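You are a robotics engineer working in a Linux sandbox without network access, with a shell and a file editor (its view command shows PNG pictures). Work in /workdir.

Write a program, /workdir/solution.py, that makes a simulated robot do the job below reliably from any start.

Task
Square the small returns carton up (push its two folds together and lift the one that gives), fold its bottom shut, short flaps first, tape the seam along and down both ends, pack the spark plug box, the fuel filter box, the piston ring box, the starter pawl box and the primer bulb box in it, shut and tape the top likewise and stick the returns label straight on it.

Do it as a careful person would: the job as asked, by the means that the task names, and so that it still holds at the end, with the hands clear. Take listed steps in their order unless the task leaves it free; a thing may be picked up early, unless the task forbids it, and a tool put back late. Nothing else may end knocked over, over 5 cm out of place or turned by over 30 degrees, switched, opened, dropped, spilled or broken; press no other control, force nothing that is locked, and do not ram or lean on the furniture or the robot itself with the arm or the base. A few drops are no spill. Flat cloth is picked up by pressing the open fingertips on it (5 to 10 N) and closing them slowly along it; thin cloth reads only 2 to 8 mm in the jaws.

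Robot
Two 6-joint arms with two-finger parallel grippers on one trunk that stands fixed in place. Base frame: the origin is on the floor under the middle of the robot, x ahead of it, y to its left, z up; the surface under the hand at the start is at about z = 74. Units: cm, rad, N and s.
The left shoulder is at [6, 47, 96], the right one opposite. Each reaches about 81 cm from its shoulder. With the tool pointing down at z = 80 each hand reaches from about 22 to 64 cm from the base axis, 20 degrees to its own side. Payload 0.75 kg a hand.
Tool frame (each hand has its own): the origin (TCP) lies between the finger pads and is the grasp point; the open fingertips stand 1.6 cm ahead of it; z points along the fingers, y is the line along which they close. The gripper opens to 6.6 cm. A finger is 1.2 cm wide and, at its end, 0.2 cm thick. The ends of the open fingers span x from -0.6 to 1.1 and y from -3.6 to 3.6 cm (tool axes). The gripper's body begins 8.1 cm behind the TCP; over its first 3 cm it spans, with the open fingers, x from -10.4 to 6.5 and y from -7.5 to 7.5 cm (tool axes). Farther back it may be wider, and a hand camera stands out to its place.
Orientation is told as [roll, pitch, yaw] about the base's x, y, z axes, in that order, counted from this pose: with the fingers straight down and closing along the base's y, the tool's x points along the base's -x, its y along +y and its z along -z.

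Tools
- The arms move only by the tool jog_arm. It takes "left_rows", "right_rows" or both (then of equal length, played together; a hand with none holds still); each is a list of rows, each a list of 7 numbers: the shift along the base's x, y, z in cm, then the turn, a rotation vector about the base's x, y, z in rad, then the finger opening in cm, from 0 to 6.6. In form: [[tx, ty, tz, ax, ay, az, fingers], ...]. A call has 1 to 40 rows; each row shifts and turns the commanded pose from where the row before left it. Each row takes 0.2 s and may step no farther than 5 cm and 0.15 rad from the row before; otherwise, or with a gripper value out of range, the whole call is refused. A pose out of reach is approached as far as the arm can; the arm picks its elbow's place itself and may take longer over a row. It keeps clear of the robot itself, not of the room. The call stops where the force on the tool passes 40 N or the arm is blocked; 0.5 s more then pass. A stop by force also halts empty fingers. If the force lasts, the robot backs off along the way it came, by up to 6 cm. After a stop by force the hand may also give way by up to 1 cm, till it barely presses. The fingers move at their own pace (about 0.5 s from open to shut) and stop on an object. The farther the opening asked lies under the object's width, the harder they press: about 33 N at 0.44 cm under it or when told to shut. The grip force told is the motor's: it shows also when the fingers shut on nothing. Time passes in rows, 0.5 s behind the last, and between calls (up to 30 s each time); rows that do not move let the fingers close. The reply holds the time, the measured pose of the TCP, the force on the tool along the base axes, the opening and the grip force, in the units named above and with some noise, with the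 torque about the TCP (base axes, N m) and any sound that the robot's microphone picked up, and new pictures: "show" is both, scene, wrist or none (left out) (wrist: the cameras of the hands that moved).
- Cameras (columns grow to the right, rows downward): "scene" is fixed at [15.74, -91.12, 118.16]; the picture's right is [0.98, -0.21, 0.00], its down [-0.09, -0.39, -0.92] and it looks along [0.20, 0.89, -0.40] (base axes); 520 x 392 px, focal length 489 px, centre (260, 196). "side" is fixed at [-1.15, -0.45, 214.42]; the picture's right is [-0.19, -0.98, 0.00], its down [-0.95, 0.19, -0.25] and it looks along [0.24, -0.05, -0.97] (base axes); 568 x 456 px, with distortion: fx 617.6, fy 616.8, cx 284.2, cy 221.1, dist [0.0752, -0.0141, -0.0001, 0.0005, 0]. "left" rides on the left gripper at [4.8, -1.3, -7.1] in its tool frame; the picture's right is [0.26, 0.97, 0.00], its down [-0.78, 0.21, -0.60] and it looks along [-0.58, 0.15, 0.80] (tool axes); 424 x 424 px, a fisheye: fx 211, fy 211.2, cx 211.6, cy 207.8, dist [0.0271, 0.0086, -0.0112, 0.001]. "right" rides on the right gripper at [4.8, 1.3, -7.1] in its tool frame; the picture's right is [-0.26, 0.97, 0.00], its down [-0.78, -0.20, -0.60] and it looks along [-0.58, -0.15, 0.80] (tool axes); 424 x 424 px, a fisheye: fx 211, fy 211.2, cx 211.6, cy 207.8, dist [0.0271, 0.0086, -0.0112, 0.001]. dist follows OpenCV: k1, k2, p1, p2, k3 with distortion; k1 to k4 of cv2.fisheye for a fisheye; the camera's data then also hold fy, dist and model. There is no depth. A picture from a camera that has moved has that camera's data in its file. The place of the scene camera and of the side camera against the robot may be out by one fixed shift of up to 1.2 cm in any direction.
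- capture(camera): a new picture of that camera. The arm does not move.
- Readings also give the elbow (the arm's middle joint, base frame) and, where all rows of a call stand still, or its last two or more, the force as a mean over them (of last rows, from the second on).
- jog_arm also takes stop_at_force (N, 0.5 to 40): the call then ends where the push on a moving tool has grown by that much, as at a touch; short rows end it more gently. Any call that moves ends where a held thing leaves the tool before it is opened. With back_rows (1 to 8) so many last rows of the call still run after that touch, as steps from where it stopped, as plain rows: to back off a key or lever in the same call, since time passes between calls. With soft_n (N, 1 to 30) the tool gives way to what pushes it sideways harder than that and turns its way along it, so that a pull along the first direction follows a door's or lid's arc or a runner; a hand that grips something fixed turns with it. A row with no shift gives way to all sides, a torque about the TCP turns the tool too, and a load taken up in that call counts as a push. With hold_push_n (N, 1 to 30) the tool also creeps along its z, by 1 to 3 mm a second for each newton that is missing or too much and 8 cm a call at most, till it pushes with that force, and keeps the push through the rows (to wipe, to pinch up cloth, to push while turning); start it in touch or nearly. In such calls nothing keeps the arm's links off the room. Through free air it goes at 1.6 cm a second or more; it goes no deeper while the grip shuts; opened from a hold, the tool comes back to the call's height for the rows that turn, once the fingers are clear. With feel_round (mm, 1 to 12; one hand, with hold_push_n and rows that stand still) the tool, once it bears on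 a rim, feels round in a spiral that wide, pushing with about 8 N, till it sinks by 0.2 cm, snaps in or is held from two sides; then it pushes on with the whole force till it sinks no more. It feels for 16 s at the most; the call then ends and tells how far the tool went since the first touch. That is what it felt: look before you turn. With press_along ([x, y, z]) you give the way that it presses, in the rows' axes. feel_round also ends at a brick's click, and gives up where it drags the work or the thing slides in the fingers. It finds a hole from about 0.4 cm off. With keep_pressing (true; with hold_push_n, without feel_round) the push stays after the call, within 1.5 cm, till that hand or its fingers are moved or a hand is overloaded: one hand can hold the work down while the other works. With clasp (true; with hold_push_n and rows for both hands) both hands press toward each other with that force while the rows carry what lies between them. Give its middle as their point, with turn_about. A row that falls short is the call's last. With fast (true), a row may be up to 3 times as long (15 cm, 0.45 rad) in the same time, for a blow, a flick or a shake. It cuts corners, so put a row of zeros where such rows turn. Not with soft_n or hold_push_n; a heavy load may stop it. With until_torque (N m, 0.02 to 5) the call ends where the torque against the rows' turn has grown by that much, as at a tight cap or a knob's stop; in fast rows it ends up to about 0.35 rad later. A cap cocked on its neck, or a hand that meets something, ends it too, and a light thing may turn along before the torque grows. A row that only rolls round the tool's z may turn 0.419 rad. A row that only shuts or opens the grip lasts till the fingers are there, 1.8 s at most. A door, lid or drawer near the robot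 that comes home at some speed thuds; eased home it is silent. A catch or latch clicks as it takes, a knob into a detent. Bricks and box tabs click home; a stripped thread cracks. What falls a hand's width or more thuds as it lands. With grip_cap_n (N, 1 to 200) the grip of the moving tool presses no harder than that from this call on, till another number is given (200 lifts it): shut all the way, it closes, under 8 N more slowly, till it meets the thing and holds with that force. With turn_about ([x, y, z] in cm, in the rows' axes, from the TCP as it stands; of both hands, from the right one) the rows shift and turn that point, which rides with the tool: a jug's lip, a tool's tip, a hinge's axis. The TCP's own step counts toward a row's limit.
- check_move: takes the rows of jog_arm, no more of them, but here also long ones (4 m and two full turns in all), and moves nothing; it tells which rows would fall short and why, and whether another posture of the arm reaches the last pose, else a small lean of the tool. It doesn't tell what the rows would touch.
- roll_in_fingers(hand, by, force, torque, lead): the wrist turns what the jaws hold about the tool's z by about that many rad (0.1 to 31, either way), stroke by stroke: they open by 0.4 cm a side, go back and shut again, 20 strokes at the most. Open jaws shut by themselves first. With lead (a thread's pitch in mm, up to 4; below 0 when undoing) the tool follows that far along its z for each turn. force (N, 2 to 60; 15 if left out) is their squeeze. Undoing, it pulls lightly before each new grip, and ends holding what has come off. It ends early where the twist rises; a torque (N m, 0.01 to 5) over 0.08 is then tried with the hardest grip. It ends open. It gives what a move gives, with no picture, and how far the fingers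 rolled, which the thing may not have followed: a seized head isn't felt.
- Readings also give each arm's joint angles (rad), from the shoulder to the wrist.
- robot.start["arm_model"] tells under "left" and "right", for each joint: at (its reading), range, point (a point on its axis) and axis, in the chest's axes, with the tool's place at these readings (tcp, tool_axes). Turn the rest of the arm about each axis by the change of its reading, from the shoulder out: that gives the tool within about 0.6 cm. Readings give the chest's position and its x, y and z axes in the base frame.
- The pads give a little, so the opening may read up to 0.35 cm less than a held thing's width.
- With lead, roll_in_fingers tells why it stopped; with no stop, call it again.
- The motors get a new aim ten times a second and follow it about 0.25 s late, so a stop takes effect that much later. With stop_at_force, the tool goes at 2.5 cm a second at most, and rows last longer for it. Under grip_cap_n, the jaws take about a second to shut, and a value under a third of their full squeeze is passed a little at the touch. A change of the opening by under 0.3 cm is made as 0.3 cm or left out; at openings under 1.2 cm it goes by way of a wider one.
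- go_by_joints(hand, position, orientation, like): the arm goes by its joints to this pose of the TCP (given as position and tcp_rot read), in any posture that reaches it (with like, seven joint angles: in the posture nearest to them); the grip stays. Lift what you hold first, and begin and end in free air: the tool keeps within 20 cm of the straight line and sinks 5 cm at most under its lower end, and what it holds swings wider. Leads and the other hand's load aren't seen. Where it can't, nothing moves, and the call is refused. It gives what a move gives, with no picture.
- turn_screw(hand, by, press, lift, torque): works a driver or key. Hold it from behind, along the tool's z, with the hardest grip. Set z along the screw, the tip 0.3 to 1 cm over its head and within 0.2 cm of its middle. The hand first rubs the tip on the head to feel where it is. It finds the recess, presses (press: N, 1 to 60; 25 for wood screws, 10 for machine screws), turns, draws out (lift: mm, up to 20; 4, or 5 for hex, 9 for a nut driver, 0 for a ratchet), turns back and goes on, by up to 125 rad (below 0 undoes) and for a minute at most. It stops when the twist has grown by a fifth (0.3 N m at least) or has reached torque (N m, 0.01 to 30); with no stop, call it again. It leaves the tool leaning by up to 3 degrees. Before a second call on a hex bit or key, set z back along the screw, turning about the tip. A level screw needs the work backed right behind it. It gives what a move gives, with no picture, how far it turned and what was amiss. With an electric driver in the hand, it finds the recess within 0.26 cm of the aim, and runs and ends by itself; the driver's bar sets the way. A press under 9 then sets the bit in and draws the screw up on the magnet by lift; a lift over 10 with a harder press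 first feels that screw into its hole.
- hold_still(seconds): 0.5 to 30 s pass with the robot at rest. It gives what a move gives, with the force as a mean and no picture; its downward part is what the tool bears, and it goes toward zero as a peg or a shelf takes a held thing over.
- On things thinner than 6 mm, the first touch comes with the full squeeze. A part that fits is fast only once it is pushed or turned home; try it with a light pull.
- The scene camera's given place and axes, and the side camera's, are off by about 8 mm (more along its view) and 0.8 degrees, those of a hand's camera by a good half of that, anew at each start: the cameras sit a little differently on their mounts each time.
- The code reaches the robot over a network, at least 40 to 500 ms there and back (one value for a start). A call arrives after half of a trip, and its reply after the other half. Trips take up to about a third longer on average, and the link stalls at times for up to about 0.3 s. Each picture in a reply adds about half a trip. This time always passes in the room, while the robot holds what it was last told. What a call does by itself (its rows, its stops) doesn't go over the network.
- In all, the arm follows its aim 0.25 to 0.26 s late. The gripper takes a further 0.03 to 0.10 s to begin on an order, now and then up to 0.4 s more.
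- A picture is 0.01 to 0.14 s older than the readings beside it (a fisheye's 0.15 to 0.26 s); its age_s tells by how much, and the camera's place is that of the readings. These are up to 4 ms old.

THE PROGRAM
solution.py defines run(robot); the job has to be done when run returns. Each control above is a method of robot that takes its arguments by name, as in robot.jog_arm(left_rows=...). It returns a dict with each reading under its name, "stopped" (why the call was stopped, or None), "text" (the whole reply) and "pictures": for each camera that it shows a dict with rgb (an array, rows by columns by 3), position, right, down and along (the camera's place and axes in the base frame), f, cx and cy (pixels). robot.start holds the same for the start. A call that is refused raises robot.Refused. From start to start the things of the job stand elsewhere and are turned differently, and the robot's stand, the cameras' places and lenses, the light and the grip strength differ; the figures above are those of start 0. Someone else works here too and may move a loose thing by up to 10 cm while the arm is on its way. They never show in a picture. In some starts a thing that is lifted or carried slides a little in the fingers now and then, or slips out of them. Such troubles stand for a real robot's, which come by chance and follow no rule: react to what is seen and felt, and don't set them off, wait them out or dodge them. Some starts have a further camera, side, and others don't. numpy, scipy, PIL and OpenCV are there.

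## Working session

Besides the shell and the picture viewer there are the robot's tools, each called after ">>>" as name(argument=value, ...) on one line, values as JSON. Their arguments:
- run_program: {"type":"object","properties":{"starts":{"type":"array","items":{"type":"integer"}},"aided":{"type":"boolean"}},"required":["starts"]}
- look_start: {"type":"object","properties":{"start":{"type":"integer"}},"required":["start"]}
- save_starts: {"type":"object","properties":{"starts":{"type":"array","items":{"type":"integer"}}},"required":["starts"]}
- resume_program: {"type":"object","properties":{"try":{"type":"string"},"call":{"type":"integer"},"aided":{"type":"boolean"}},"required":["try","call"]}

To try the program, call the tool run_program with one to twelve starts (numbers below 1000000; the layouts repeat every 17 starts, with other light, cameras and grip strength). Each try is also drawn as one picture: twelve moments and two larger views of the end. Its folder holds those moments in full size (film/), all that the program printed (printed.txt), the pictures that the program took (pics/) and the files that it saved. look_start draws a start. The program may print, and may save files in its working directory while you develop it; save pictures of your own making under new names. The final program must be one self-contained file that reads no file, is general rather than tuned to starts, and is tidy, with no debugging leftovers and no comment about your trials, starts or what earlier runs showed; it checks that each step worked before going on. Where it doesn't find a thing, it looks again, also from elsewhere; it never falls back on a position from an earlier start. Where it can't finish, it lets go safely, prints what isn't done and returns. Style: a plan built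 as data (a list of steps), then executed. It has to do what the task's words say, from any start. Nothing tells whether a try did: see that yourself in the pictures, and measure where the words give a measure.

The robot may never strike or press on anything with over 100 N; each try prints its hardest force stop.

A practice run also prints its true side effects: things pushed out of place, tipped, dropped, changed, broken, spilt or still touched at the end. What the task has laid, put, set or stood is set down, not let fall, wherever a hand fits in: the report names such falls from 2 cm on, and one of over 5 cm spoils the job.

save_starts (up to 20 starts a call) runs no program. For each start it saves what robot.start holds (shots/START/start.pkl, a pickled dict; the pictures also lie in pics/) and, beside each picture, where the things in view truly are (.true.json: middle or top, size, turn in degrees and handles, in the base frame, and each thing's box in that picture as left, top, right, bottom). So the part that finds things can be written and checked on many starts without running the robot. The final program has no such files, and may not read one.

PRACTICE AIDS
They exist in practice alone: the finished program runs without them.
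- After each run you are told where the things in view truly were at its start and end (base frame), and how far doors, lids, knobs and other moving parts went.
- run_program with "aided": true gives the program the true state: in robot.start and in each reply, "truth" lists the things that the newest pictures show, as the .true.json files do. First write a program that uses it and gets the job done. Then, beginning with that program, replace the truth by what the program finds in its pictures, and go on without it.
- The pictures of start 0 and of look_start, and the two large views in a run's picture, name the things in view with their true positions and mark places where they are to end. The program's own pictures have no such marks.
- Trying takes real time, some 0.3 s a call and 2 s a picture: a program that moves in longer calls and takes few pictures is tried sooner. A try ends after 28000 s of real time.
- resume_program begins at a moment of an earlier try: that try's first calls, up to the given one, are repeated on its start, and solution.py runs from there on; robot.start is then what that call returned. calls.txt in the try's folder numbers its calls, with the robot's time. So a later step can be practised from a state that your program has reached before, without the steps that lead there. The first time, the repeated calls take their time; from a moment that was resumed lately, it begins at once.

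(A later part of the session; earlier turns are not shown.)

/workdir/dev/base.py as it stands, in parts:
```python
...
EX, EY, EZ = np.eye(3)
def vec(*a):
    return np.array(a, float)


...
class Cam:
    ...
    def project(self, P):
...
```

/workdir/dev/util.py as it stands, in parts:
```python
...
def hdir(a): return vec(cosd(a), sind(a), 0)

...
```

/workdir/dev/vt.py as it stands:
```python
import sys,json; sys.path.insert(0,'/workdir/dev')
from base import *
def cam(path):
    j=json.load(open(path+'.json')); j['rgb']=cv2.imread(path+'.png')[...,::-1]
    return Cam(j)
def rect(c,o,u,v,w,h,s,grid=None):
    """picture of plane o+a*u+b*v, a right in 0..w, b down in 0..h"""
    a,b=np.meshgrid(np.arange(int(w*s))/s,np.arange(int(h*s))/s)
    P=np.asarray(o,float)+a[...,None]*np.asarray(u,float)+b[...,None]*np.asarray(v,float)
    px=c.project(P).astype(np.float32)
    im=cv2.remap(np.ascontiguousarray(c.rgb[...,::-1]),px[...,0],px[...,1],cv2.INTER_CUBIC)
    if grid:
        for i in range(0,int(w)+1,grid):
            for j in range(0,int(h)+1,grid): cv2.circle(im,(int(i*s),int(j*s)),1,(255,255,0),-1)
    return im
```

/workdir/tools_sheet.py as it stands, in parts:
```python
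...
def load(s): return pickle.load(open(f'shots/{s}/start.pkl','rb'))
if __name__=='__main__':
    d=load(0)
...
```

View /workdir/view/a.png

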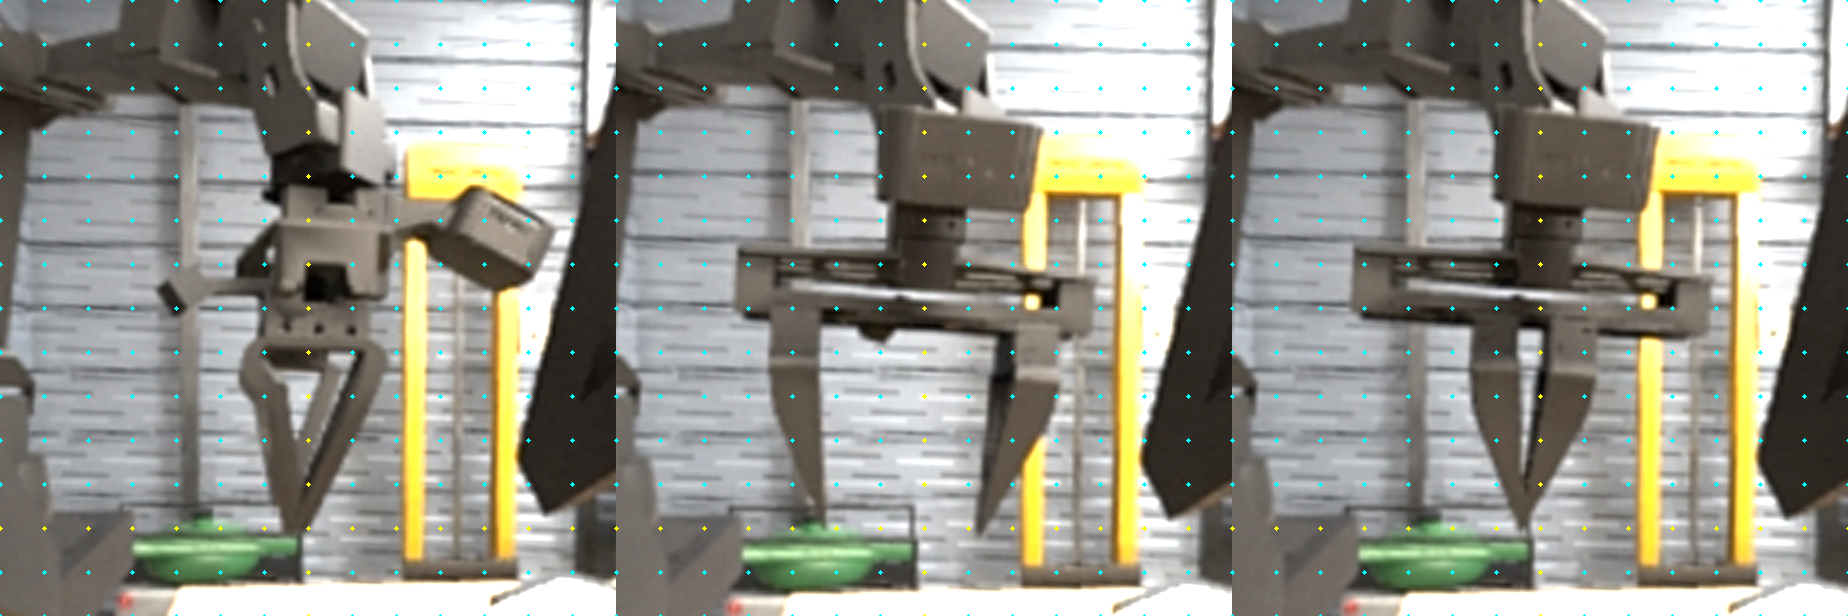

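```bash
cd /workdir
cat > t6.py <<'E'
import sys,glob; sys.path.insert(0,'dev')
from vt import *
fs=[f[:-4] for f in sorted(glob.glob('runs/008_start0/pics/0[123]*_*.png')) if f.split('/')[-1][:3]>='013']
ims=[]
for f in fs[:12]:
    c=cam(f)
    im=rect(c,vec(62,32,74.2),-EY,-EX,62,46,7.5)
    cv2.putText(im,f.split('/')[-1],(3,14),0,0.5,(0,255,255),1)
    ims.append(im)
cv2.imwrite('view/a.png',np.vstack([np.hstack(ims[i:i+4]) for i in (0,4,8)]))
E
python t6.py
```

```text
(no output)
```

View /workdir/view/a.png

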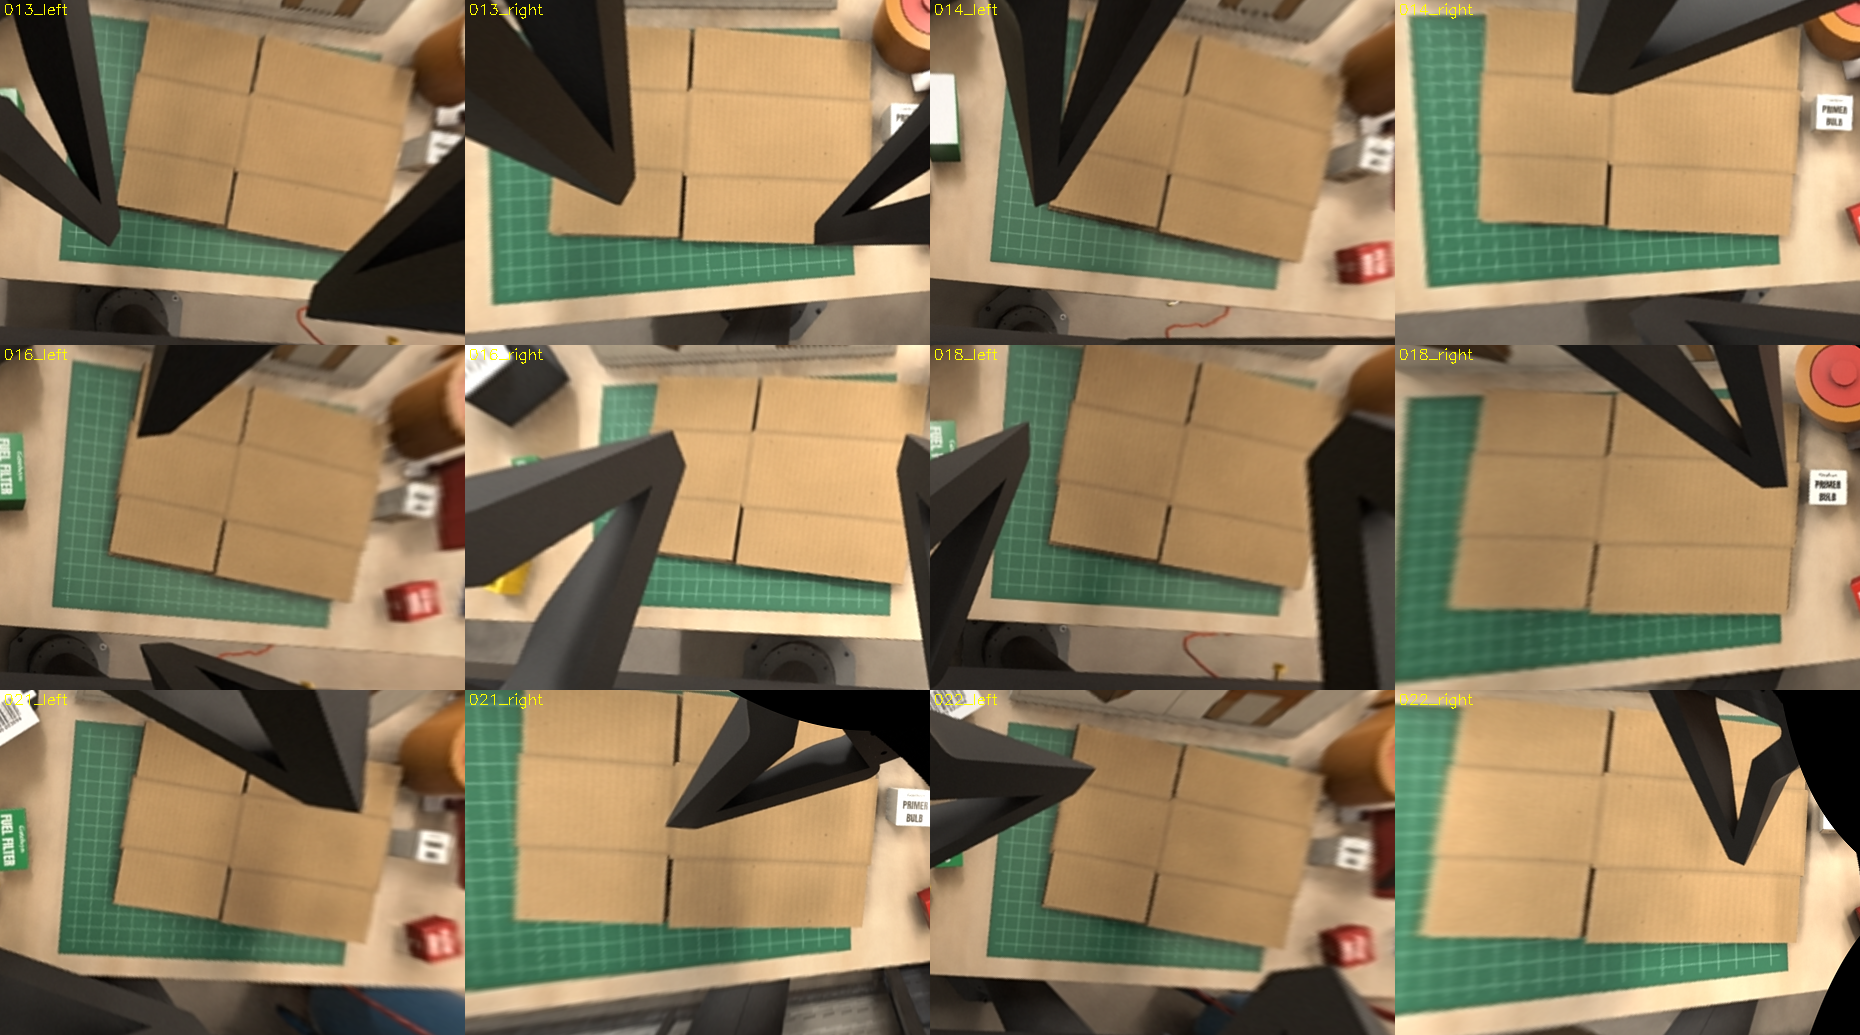

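```bash
cd /workdir && python - <<'E'
import json
for n in ('side','scene','left','right'):
    T=json.load(open(f'shots/0/pics/'+[f for f in __import__('os').listdir('shots/0/pics') if n in f and 'true' in f][0]))
    T=T if isinstance(T,list) else T.get('things',T)
    for t in T:
        if n=='side' or 'top flap' in t['name']: print(n,{k:v for k,v in t.items() if k not in('box',)})
E
cat runs/008_start0/pics/013_left.json
```

```text
side {'name': 'spark plug box', 'centre': [31.5, 33.1, 75.3], 'size': [8.8, 2.6, 2.6], 'yaw': 164.0, 'tilt': 0, 'foot_top_z': [74.0, 76.6]}
side {'name': 'small returns carton inside', 'top': [40.7, 3.6, 82.0], 'size': [20.8, 13.8], 'yaw': -96.0}
side {'name': 'fuel filter box', 'centre': [41.8, 29.2, 75.7], 'size': [7.5, 3.8, 3.4], 'yaw': -172.0, 'tilt': 0, 'foot_top_z': [74.0, 77.4]}
side {'name': 'piston ring box', 'centre': [31.1, -32.0, 75.0], 'size': [5.2, 5.2, 2.0], 'yaw': -162.0, 'tilt': 0, 'foot_top_z': [74.0, 76.0]}
side {'name': 'starter pawl box', 'centre': [32.7, -45.3, 75.2], 'size': [6.4, 4.2, 2.4], 'yaw': -3.0, 'tilt': 0, 'foot_top_z': [74.0, 76.4]}
side {'name': 'primer bulb box', 'centre': [44.4, -26.8, 75.6], 'size': [4.2, 4.0, 3.2], 'yaw': -94.0, 'tilt': 0, 'foot_top_z': [74.0, 77.2]}
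side {'name': 'returns label', 'centre': [57.4, 33.2, 81.5], 'size': [7.6, 11.4, 0.0], 'yaw': -53.0, 'tilt': 0, 'foot_top_z': [81.4, 81.6]}
side {'name': 'small returns carton left bottom flap', 'centre': [37.0, 7.5, 75.0], 'handles': [[33.8, 5.4, 75.1]], 'moves': 'turns', 'axis': [-0.1, -0.99, 0.03], 'pivot': [40.8, 7.1, 75.0], 'now': 0.0, 'shut_open': [90.0, 0.0]}
side {'name': 'small returns carton back bottom flap', 'centre': [34.8, -10.9, 75.3], 'handles': [[31.5, -14.1, 75.3]], 'moves': 'turns', 'axis': [-0.1, -1.0, 0.0], 'pivot': [38.6, -11.3, 75.3], 'now': 0.0, 'shut_open': [90.0, 0.0]}
side {'name': 'small returns carton left wall', 'centre': [45.4, 6.7, 75.0], 'moves': 'turns', 'axis': [-1.0, 0.1, 0.0], 'pivot': [44.7, -0.8, 75.1], 'now': 2.0, 'shut_open': [90.0, 0.0]}
side {'name': 'small returns carton right bottom flap', 'centre': [34.8, -14.4, 74.6], 'handles': [[32.1, -11.7, 74.6]], 'moves': 'turns', 'axis': [0.1, 0.99, -0.03], 'pivot': [38.6, -14.8, 74.6], 'now': -0.0, 'shut_open': [90.0, 0.0]}
side {'name': 'small returns carton front bottom flap', 'centre': [36.2, 4.0, 74.4], 'handles': [[33.6, 7.9, 74.4]], 'moves': 'turns', 'axis': [0.1, 1.0, 0.0], 'pivot': [40.0, 3.7, 74.4], 'now': 0.0, 'shut_open': [90.0, 0.0]}
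side {'name': 'small returns carton back wall', 'centre': [43.6, -11.8, 75.3], 'moves': 'turns', 'axis': [-1.0, 0.1, 0.0], 'pivot': [42.5, -22.7, 75.1], 'now': 178.0, 'shut_open': [90.0, 0.0]}
side {'name': 'small returns carton right wall', 'centre': [43.3, -15.3, 74.6], 'moves': 'turns', 'axis': [-1.0, 0.1, 0.0], 'pivot': [44.0, -7.8, 74.5], 'now': 2.0, 'shut_open': [90.0, 0.0]}
side {'name': 'small returns carton left top flap', 'centre': [53.9, 5.8, 75.0], 'handles': [[56.8, 5.5, 75.0]], 'moves': 'turns', 'axis': [0.1, 0.99, -0.03], 'pivot': [50.1, 6.2, 75.0], 'now': 0.0, 'shut_open': [90.0, 0.0]}
side {'name': 'label feeder', 'centre': [59.5, 34.8, 77.7], 'size': [12.0, 11.8, 7.5], 'yaw': -53.0, 'tilt': 0, 'foot_top_z': [74.0, 81.5]}
scene {'name': 'small returns carton left top flap', 'centre': [53.9, 5.8, 75.0], 'handles': [[56.8, 5.5, 75.0]], 'moves': 'turns', 'axis': [0.1, 0.99, -0.03], 'pivot': [50.1, 6.2, 75.0], 'now': 0.0, 'shut_open': [90.0, 0.0]}
left {'name': 'small returns carton left top flap', 'centre': [53.9, 5.8, 75.0], 'handles': [[56.8, 5.5, 75.0]], 'moves': 'turns', 'axis': [0.1, 0.99, -0.03], 'pivot': [50.1, 6.2, 75.0], 'now': 0.0, 'shut_open': [90.0, 0.0]}
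right {'name': 'small returns carton left top flap', 'centre': [53.9, 5.8, 75.0], 'handles': [[56.8, 5.5, 75.0]], 'moves': 'turns', 'axis': [0.1, 0.99, -0.03], 'pivot': [50.1, 6.2, 75.0], 'now': 0.0, 'shut_open': [90.0, 0.0]}
{"position": [27.4, 17.92, 107.24], "right": [0.1022, 0.9345, -0.3409], "down": [0.9817, -0.0394, 0.1863], "along": [0.1607, -0.3536, -0.9214], "f": 211.0, "cx": 211.6, "cy": 207.8, "fy": 211.2, "dist": [0.0271, 0.0086, -0.0112, 0.001], "model": "fisheye", "age_s": 0.186}
```

```bash
cd /workdir && cat > t7.py <<'E'
import sys,glob; sys.path.insert(0,'dev')
from vt import *
ims=[]
for s in (0,1,2,3,5,7):
    f=[f for f in glob.glob(f'shots/{s}/pics/*side*.png')][0][:-4]
    c=cam(f)
    im=rect(c,vec(62,30,74.2),-EY,-EX,58,46,11)
    cv2.putText(im,str(s),(3,14),0,0.5,(0,255,255),1)
    ims.append(im)
cv2.imwrite('view/a.png',np.vstack([np.hstack(ims[i:i+3]) for i in (0,3)]))
E
python t7.py; ls runs/008_start0/pics/*_left.png | wc -l
```

```text
15
```

View /workdir/view/a.png

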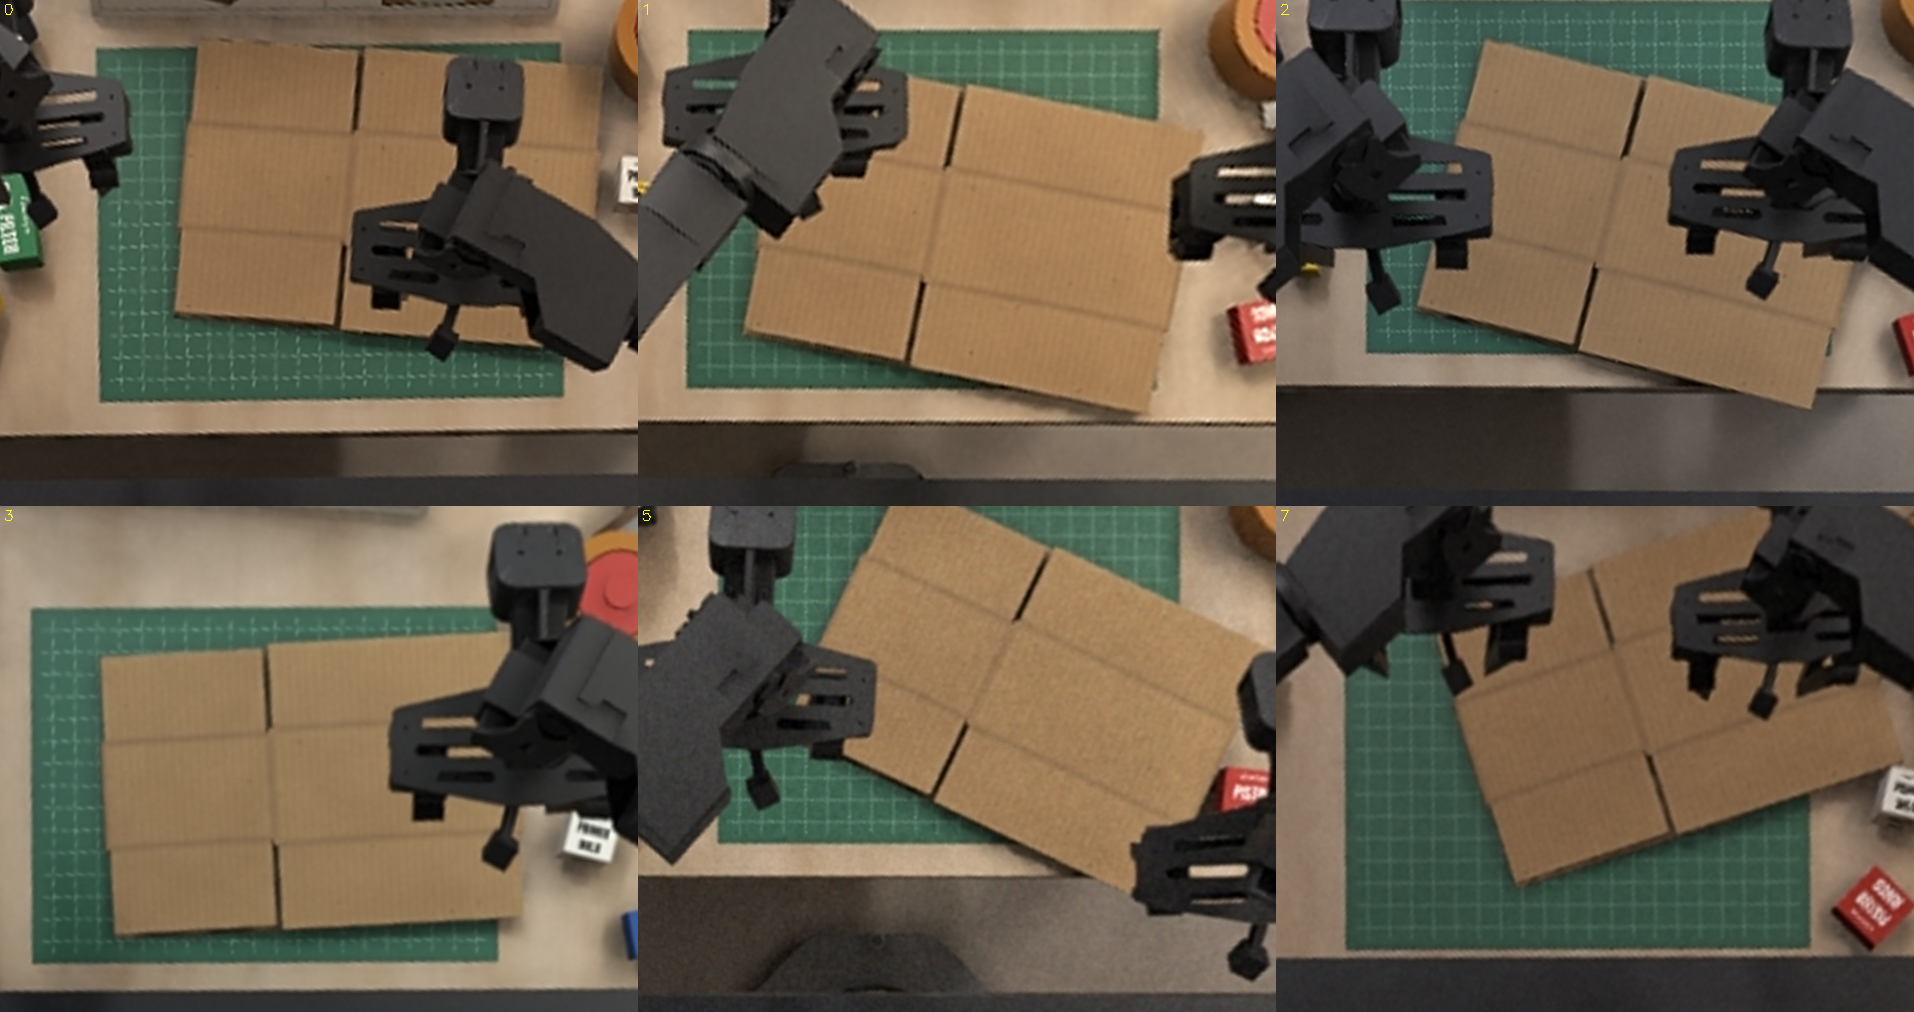

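```bash
cd /workdir && cat > dev/matfit.py <<'E'
import sys,glob,copy,time; sys.path.insert(0,'/workdir/dev')
from vt import *
from scipy.optimize import least_squares, minimize
def sample(img,px):
    px=px.astype(np.float32); sh=px.shape[:-1]; px=px.reshape(-1,1,2)
    out=[cv2.remap(img,px[i:i+30000,:,0],px[i:i+30000,:,1],cv2.INTER_LINEAR,borderValue=0) for i in range(0,len(px),30000)]
    return np.concatenate(out).reshape(sh+img.shape[2:])
def moved(c,x):
    d=copy.copy(c); d.R=Rot.from_rotvec(x[:3]).as_matrix()@c.R; d.p=c.p+x[3:6]; return d
def classes(c):
    im=cv2.GaussianBlur(c.rgb.astype(np.float32),(0,0),0.8)
    r,g,b=im[...,0],im[...,1],im[...,2]
    gr=(g-r)/(g+r+10)
    green=((gr>0.07)&(g>40)&(g>b*0.95)).astype(np.float32)
    warm=((gr<-0.02)&(r>90)).astype(np.float32)
    return green,warm,gr
def coarse(c,mat,covered):
    green,warm,gr=classes(c)
    X,Y=np.meshgrid(np.arange(-19.25,20,1.5),np.arange(-24.75,25,1.5))
    P=np.stack([X.ravel()+mat[0],Y.ravel()+mat[1],np.full(X.size,74.2)],1)
    ins=(abs(X.ravel())<16)&(abs(Y.ravel())<21)&~covered(P)
    sgn=np.where(ins,1.0,-1.0)
    x=np.zeros(6); sc=vec(.07,.07,.07,1,1,1)
    for s in (10,5,2.5,1.2):
        I=cv2.GaussianBlur(green-warm*0.5,(0,0),s)
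        f=lambda u: -np.sum(sgn*sample(I,moved(c,u*sc).project(P)))+3*u@u
        u=minimize(f,x/sc,method='Powell',options=dict(xtol=0.02,ftol=1e-3)).x; x=u*sc
    return x
def mat_marks(mat):
    P,T,K=[],[],[]
    for ax,(h,w) in enumerate(((16,21),(21,16))):
        for o in np.arange(-h,h+.1,2.0)+0:
            for t in np.arange(-w+2,w-1.9,2.0)+ (1 if True else 0):
                if t>w-2: continue
                p=np.zeros(3); p[ax]=o; p[1-ax]=t; n=np.zeros(3); n[ax]=1
                P.append(p+vec(*mat,74.2)); T.append(n*(np.sign(o) or 1)); K.append(abs(o)>h-.1)
    return np.array(P),np.array(T),np.array(K)
def fine(c,x,mat,covered,dbg=False):
    green,warm,gr=classes(c); lum=c.rgb.astype(np.float32)[...,:2].mean(2)
    P,N,K=mat_marks(mat); A=np.cross(EZ,N)
    gin=cv2.erode(cv2.morphologyEx(green,cv2.MORPH_CLOSE,np.ones((3,3))),np.ones((3,3)))
    for it,reach in enumerate((1.5,0.9,0.6,0.5)):
        d=moved(c,x); s=np.linspace(-reach,reach,21)
        G=P[:,None,None]+s[None,:,None,None]*N[:,None,None]+vec(-.45,-.15,.15,.45)[None,None,:,None]*A[:,None,None]
        px=d.project(G)
        L=sample(lum,px).mean(2); Gr=sample(gr,px).mean(2); ok=sample(gin,px).min((1,2))>0.9
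        W=sample(warm,px).mean(2); Gm=sample(green,px).mean(2)
        ridge=L-L.mean(1,keepdims=True); step=-np.gradient(Gr,axis=1)
        step=np.gradient(L,axis=1)
        resp=np.where(K[:,None],step,ridge)
        j=resp[:,1:-1].argmax(1)+1; i=np.arange(len(P))
        a,b,e=resp[i,j-1],resp[i,j],resp[i,j+1]
        off=s[j]+(s[1]-s[0])*np.clip(0.5*(a-e)/(a-2*b+e-1e-9),-1,1)
        good=np.where(K,(Gm[:,0]>.8)&(W[:,-1]>.8)&~covered(P+N*1.5)&~covered(P-N*1.5),ok&(b>3)&(it>0))
        Q=P+off[:,None]*N; q=d.project(Q); t=d.project(Q+0.1*A)-q; n=np.stack([-t[:,1],t[:,0]],1); n/=np.linalg.norm(n,axis=1,keepdims=True)+1e-9
        g=good
        res=lambda x: np.r_[np.sum((moved(c,x).project(P[g])-q[g])*n[g],1)/0.4,x/vec(.1,.1,.1,1.5,1.5,1.5)]
        r=least_squares(res,x,loss='soft_l1',x_scale=vec(.01,.01,.01,.3,.3,.3)); x=r.x
    C=np.linalg.inv(r.jac.T@r.jac)
    return x,(g&K).sum(),(g&~K).sum(),np.median(abs(r.fun[:-6]))*0.4,np.sqrt(np.diag(C)),C
if __name__=='__main__':
    mat=vec(41.7,0)
    def covered(P):
        q=P-vec(44.33,-4.3,0); a=q@hdir(-5.7); n=q@hdir(84.3)
        return (abs(a)<12.7)&(abs(n)<18.7)
    fs=[f[:-4] for f in sorted(glob.glob('runs/008_start0/pics/0[123]*_*.png')) if f.split('/')[-1][:3]>='013']
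    ims=[];out={}
    for f in fs:
        c=cam(f); t=time.time()
        x=coarse(c,mat,covered); x,ne,ng,med,sd,C=fine(c,x,mat,covered)
        out[f]=(x,C,ne,ng,med)
        print(f[-9:],np.degrees(x[:3]).round(1),x[3:].round(1),ne,ng,'%.2f'%med,np.degrees(sd[:3]).round(1),sd[3:].round(1),'%.1f'%(time.time()-t))
        im=rect(moved(c,x),vec(62,32,74.2),-EY,-EX,62,46,5)
        cv2.rectangle(im,(int((32-mat[1]-21)*5),int((62-mat[0]-16)*5)),(int((32-mat[1]+21)*5),int((62-mat[0]+16)*5)),(0,0,255),1)
        cv2.putText(im,f.split('/')[-1],(3,14),0,0.5,(0,255,255),1); ims.append(im)
    ims+= [ims[0]*0]*2
    cv2.imwrite('view/a.png',np.vstack([np.hstack(ims[i:i+6]) for i in range(0,30,6)]))
    import pickle; pickle.dump(out,open('view/fit8.pkl','wb'))
E
python dev/matfit.py
```

```text
Traceback (most recent call last):
  File "/workdir/dev/matfit.py", line 70, in <module>
    x=coarse(c,mat,covered); x,ne,ng,med,sd,C=fine(c,x,mat,covered)
  File "/workdir/dev/matfit.py", line 21, in coarse
    ins=(abs(X.ravel())<16)&(abs(Y.ravel())<21)&~covered(P)
                                                 ~~~~~~~^^^
  File "/workdir/dev/matfit.py", line 64, in covered
    q=P-vec(44.33,-4.3,0); a=q@hdir(-5.7); n=q@hdir(84.3)
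                               ^^^^
NameError: name 'hdir' is not defined. Did you mean: 'dir'?
```

View /workdir/view/a.png

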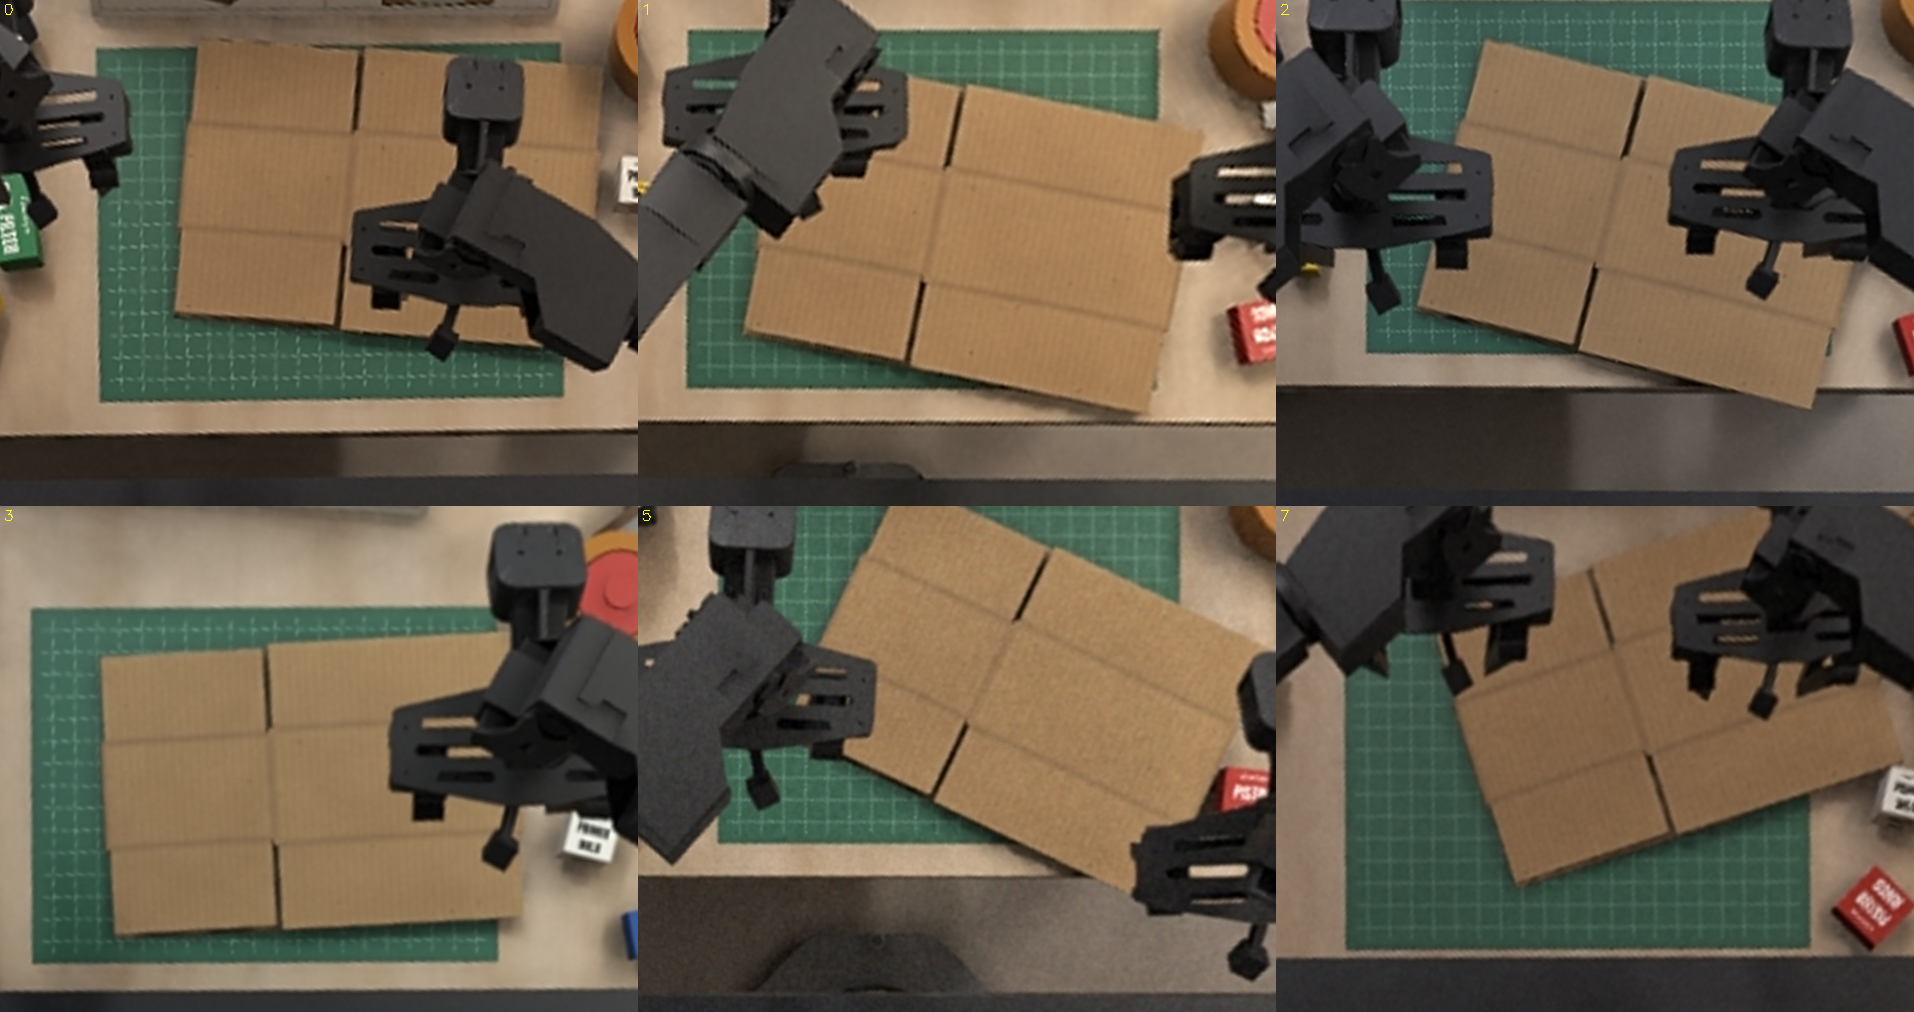

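```bash
cd /workdir && cat >> dev/base.py <<'E'


def sind(a):
    return math.sin(math.radians(a))


def cosd(a):
    return math.cos(math.radians(a))


def hdir(a):
    return vec(cosd(a), sind(a), 0)
E
sed -i 's/mat=vec(41.7,0)/mat=vec(41.3,0.6)/' dev/matfit.py; python dev/matfit.py
```

```text
/013_left [-3.   2.4  4.5] [-0.2 -0.8  0.3] 22 68 0.15 [0.3 0.3 0.1] [0.2 0.2 0.1] 0.1
013_right [-4.  -1.6 -3.4] [-1.1  0.7 -1.6] 29 85 0.08 [0.1 0.2 0.1] [0.1 0.1 0.1] 0.1
/014_left [-3.7  2.2  5.2] [-0.8 -1.1 -0.2] 29 70 0.05 [0.2 0.8 0.1] [0.4 0.1 0.2] 0.1
014_right [-3.3  1.  -2.6] [-1.3  0.2 -1.7] 36 117 0.18 [0.2 0.1 0.1] [0.1 0.1 0.1] 0.1
/016_left [-4.8  2.3  4.3] [-1.  -0.9 -0.4] 36 124 0.10 [0.2 0.1 0. ] [0.1 0.1 0.1] 0.1
016_right [ 5.3 -1.8  2.2] [-2.1  0.7 -0.6] 22 61 0.14 [0.3 0.3 0.1] [0.2 0.2 0.1] 0.1
/018_left [-4.4  4.4  3.7] [-0.6  0.2 -0.9] 27 111 0.15 [0.3 0.2 0.1] [0.1 0.2 0.1] 0.1
018_right [-5.1 -4.1 -2.8] [-1.3  1.5  0.1] 22 56 0.09 [0.7 0.4 0.4] [0.4 0.3 0.6] 0.1
/021_left [-2.8  1.7  4.1] [-0.1  0.5  0.4] 36 123 0.13 [0.2 0.2 0.1] [0.2 0.1 0.1] 0.1
021_right [-8.6  3.9  1.9] [2.2 0.4 0.8] 22 100 0.42 [0.3 0.2 0.3] [0.3 0.2 0.1] 0.1
/022_left [-3.8  2.3  4.8] [-0.1  0.6  0.2] 28 85 0.09 [0.3 0.2 0.1] [0.2 0.1 0.1] 0.1
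022_right [-5.4 -2.5 -2.3] [-1.6  1.3 -0.7] 18 69 0.09 [0.3 0.2 0.2] [0.2 0.1 0.2] 0.1
/024_left [-1.8  1.6  5.4] [ 0.4 -0.4  0.1] 29 93 0.08 [0.2 0.1 0.1] [0.1 0.1 0.1] 0.1
024_right [-6.9  5.   2.4] [ 2.2 -0.6  0.9] 7 71 0.61 [0.6 0.2 0.6] [0.5 0.4 0.4] 0.1
/026_left [-3.   2.   5.9] [ 0.1 -1.   0.3] 27 86 0.10 [0.1 0.1 0. ] [0.  0.1 0.1] 0.1
026_right [ -1.5 -13.4  -3.5] [-7.8  0.   0.4] 19 50 0.40 [0.9 3.1 0.3] [1.4 0.3 0.9] 0.1
/027_left [-4.6  2.1  2.7] [-1.  -0.  -0.8] 32 121 0.11 [0.1 0.2 0. ] [0.1 0.1 0.1] 0.1
027_right [-3.2 -4.5 -3.3] [-1.8  1.1 -0.5] 23 63 0.17 [0.1 0.4 0.1] [0.2 0.1 0.1] 0.1
/029_left [-4.6  4.   4. ] [-1.  -0.1 -1.1] 32 116 0.09 [0.2 0.1 0.1] [0.1 0.1 0.1] 0.1
029_right [-2.1 -1.8 -3.3] [-0.8  0.6 -1.1] 21 68 0.08 [0.3 0.2 0.1] [0.1 0.1 0.2] 0.1
/030_left [-1.8  2.1  6.1] [ 0.8 -0.6  0.1] 31 90 0.07 [0.2 0.1 0. ] [0.  0.1 0.1] 0.1
030_right [-1.8 -1.3 -2.5] [-0.8  0.5 -1. ] 23 71 0.06 [0.2 0.2 0. ] [0.1 0.  0.1] 0.1
/032_left [-3.3  2.4  4.4] [-0.1 -0.4  0.4] 28 99 0.08 [0.2 0.2 0. ] [0.1 0.1 0.1] 0.1
032_right [-5.3 -1.  -1.9] [-1.4  0.9 -0.8] 20 64 0.08 [0.3 0.4 0.1] [0.1 0.1 0.2] 0.1
/033_left [-3.1  2.1  5.5] [ 0.2 -0.8  0.4] 27 97 0.06 [0.2 0.2 0. ] [0.1 0.1 0.1] 0.1
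033_right [-0.8 -3.3 -2.8] [-0.9  1.1 -0.6] 13 34 0.06 [0.3 0.3 0.1] [0.1 0.1 0.1] 0.1
/035_left [-2.7  1.7  5.3] [-0.2 -1.  -0.1] 24 76 0.11 [0.1 0.3 0.1] [0.1 0.  0.1] 0.1
035_right [-7.5 -0.5 -0.2] [-1.6  1.4 -0.9] 21 66 0.10 [0.4 0.2 0.2] [0.2 0.1 0.3] 0.1
```

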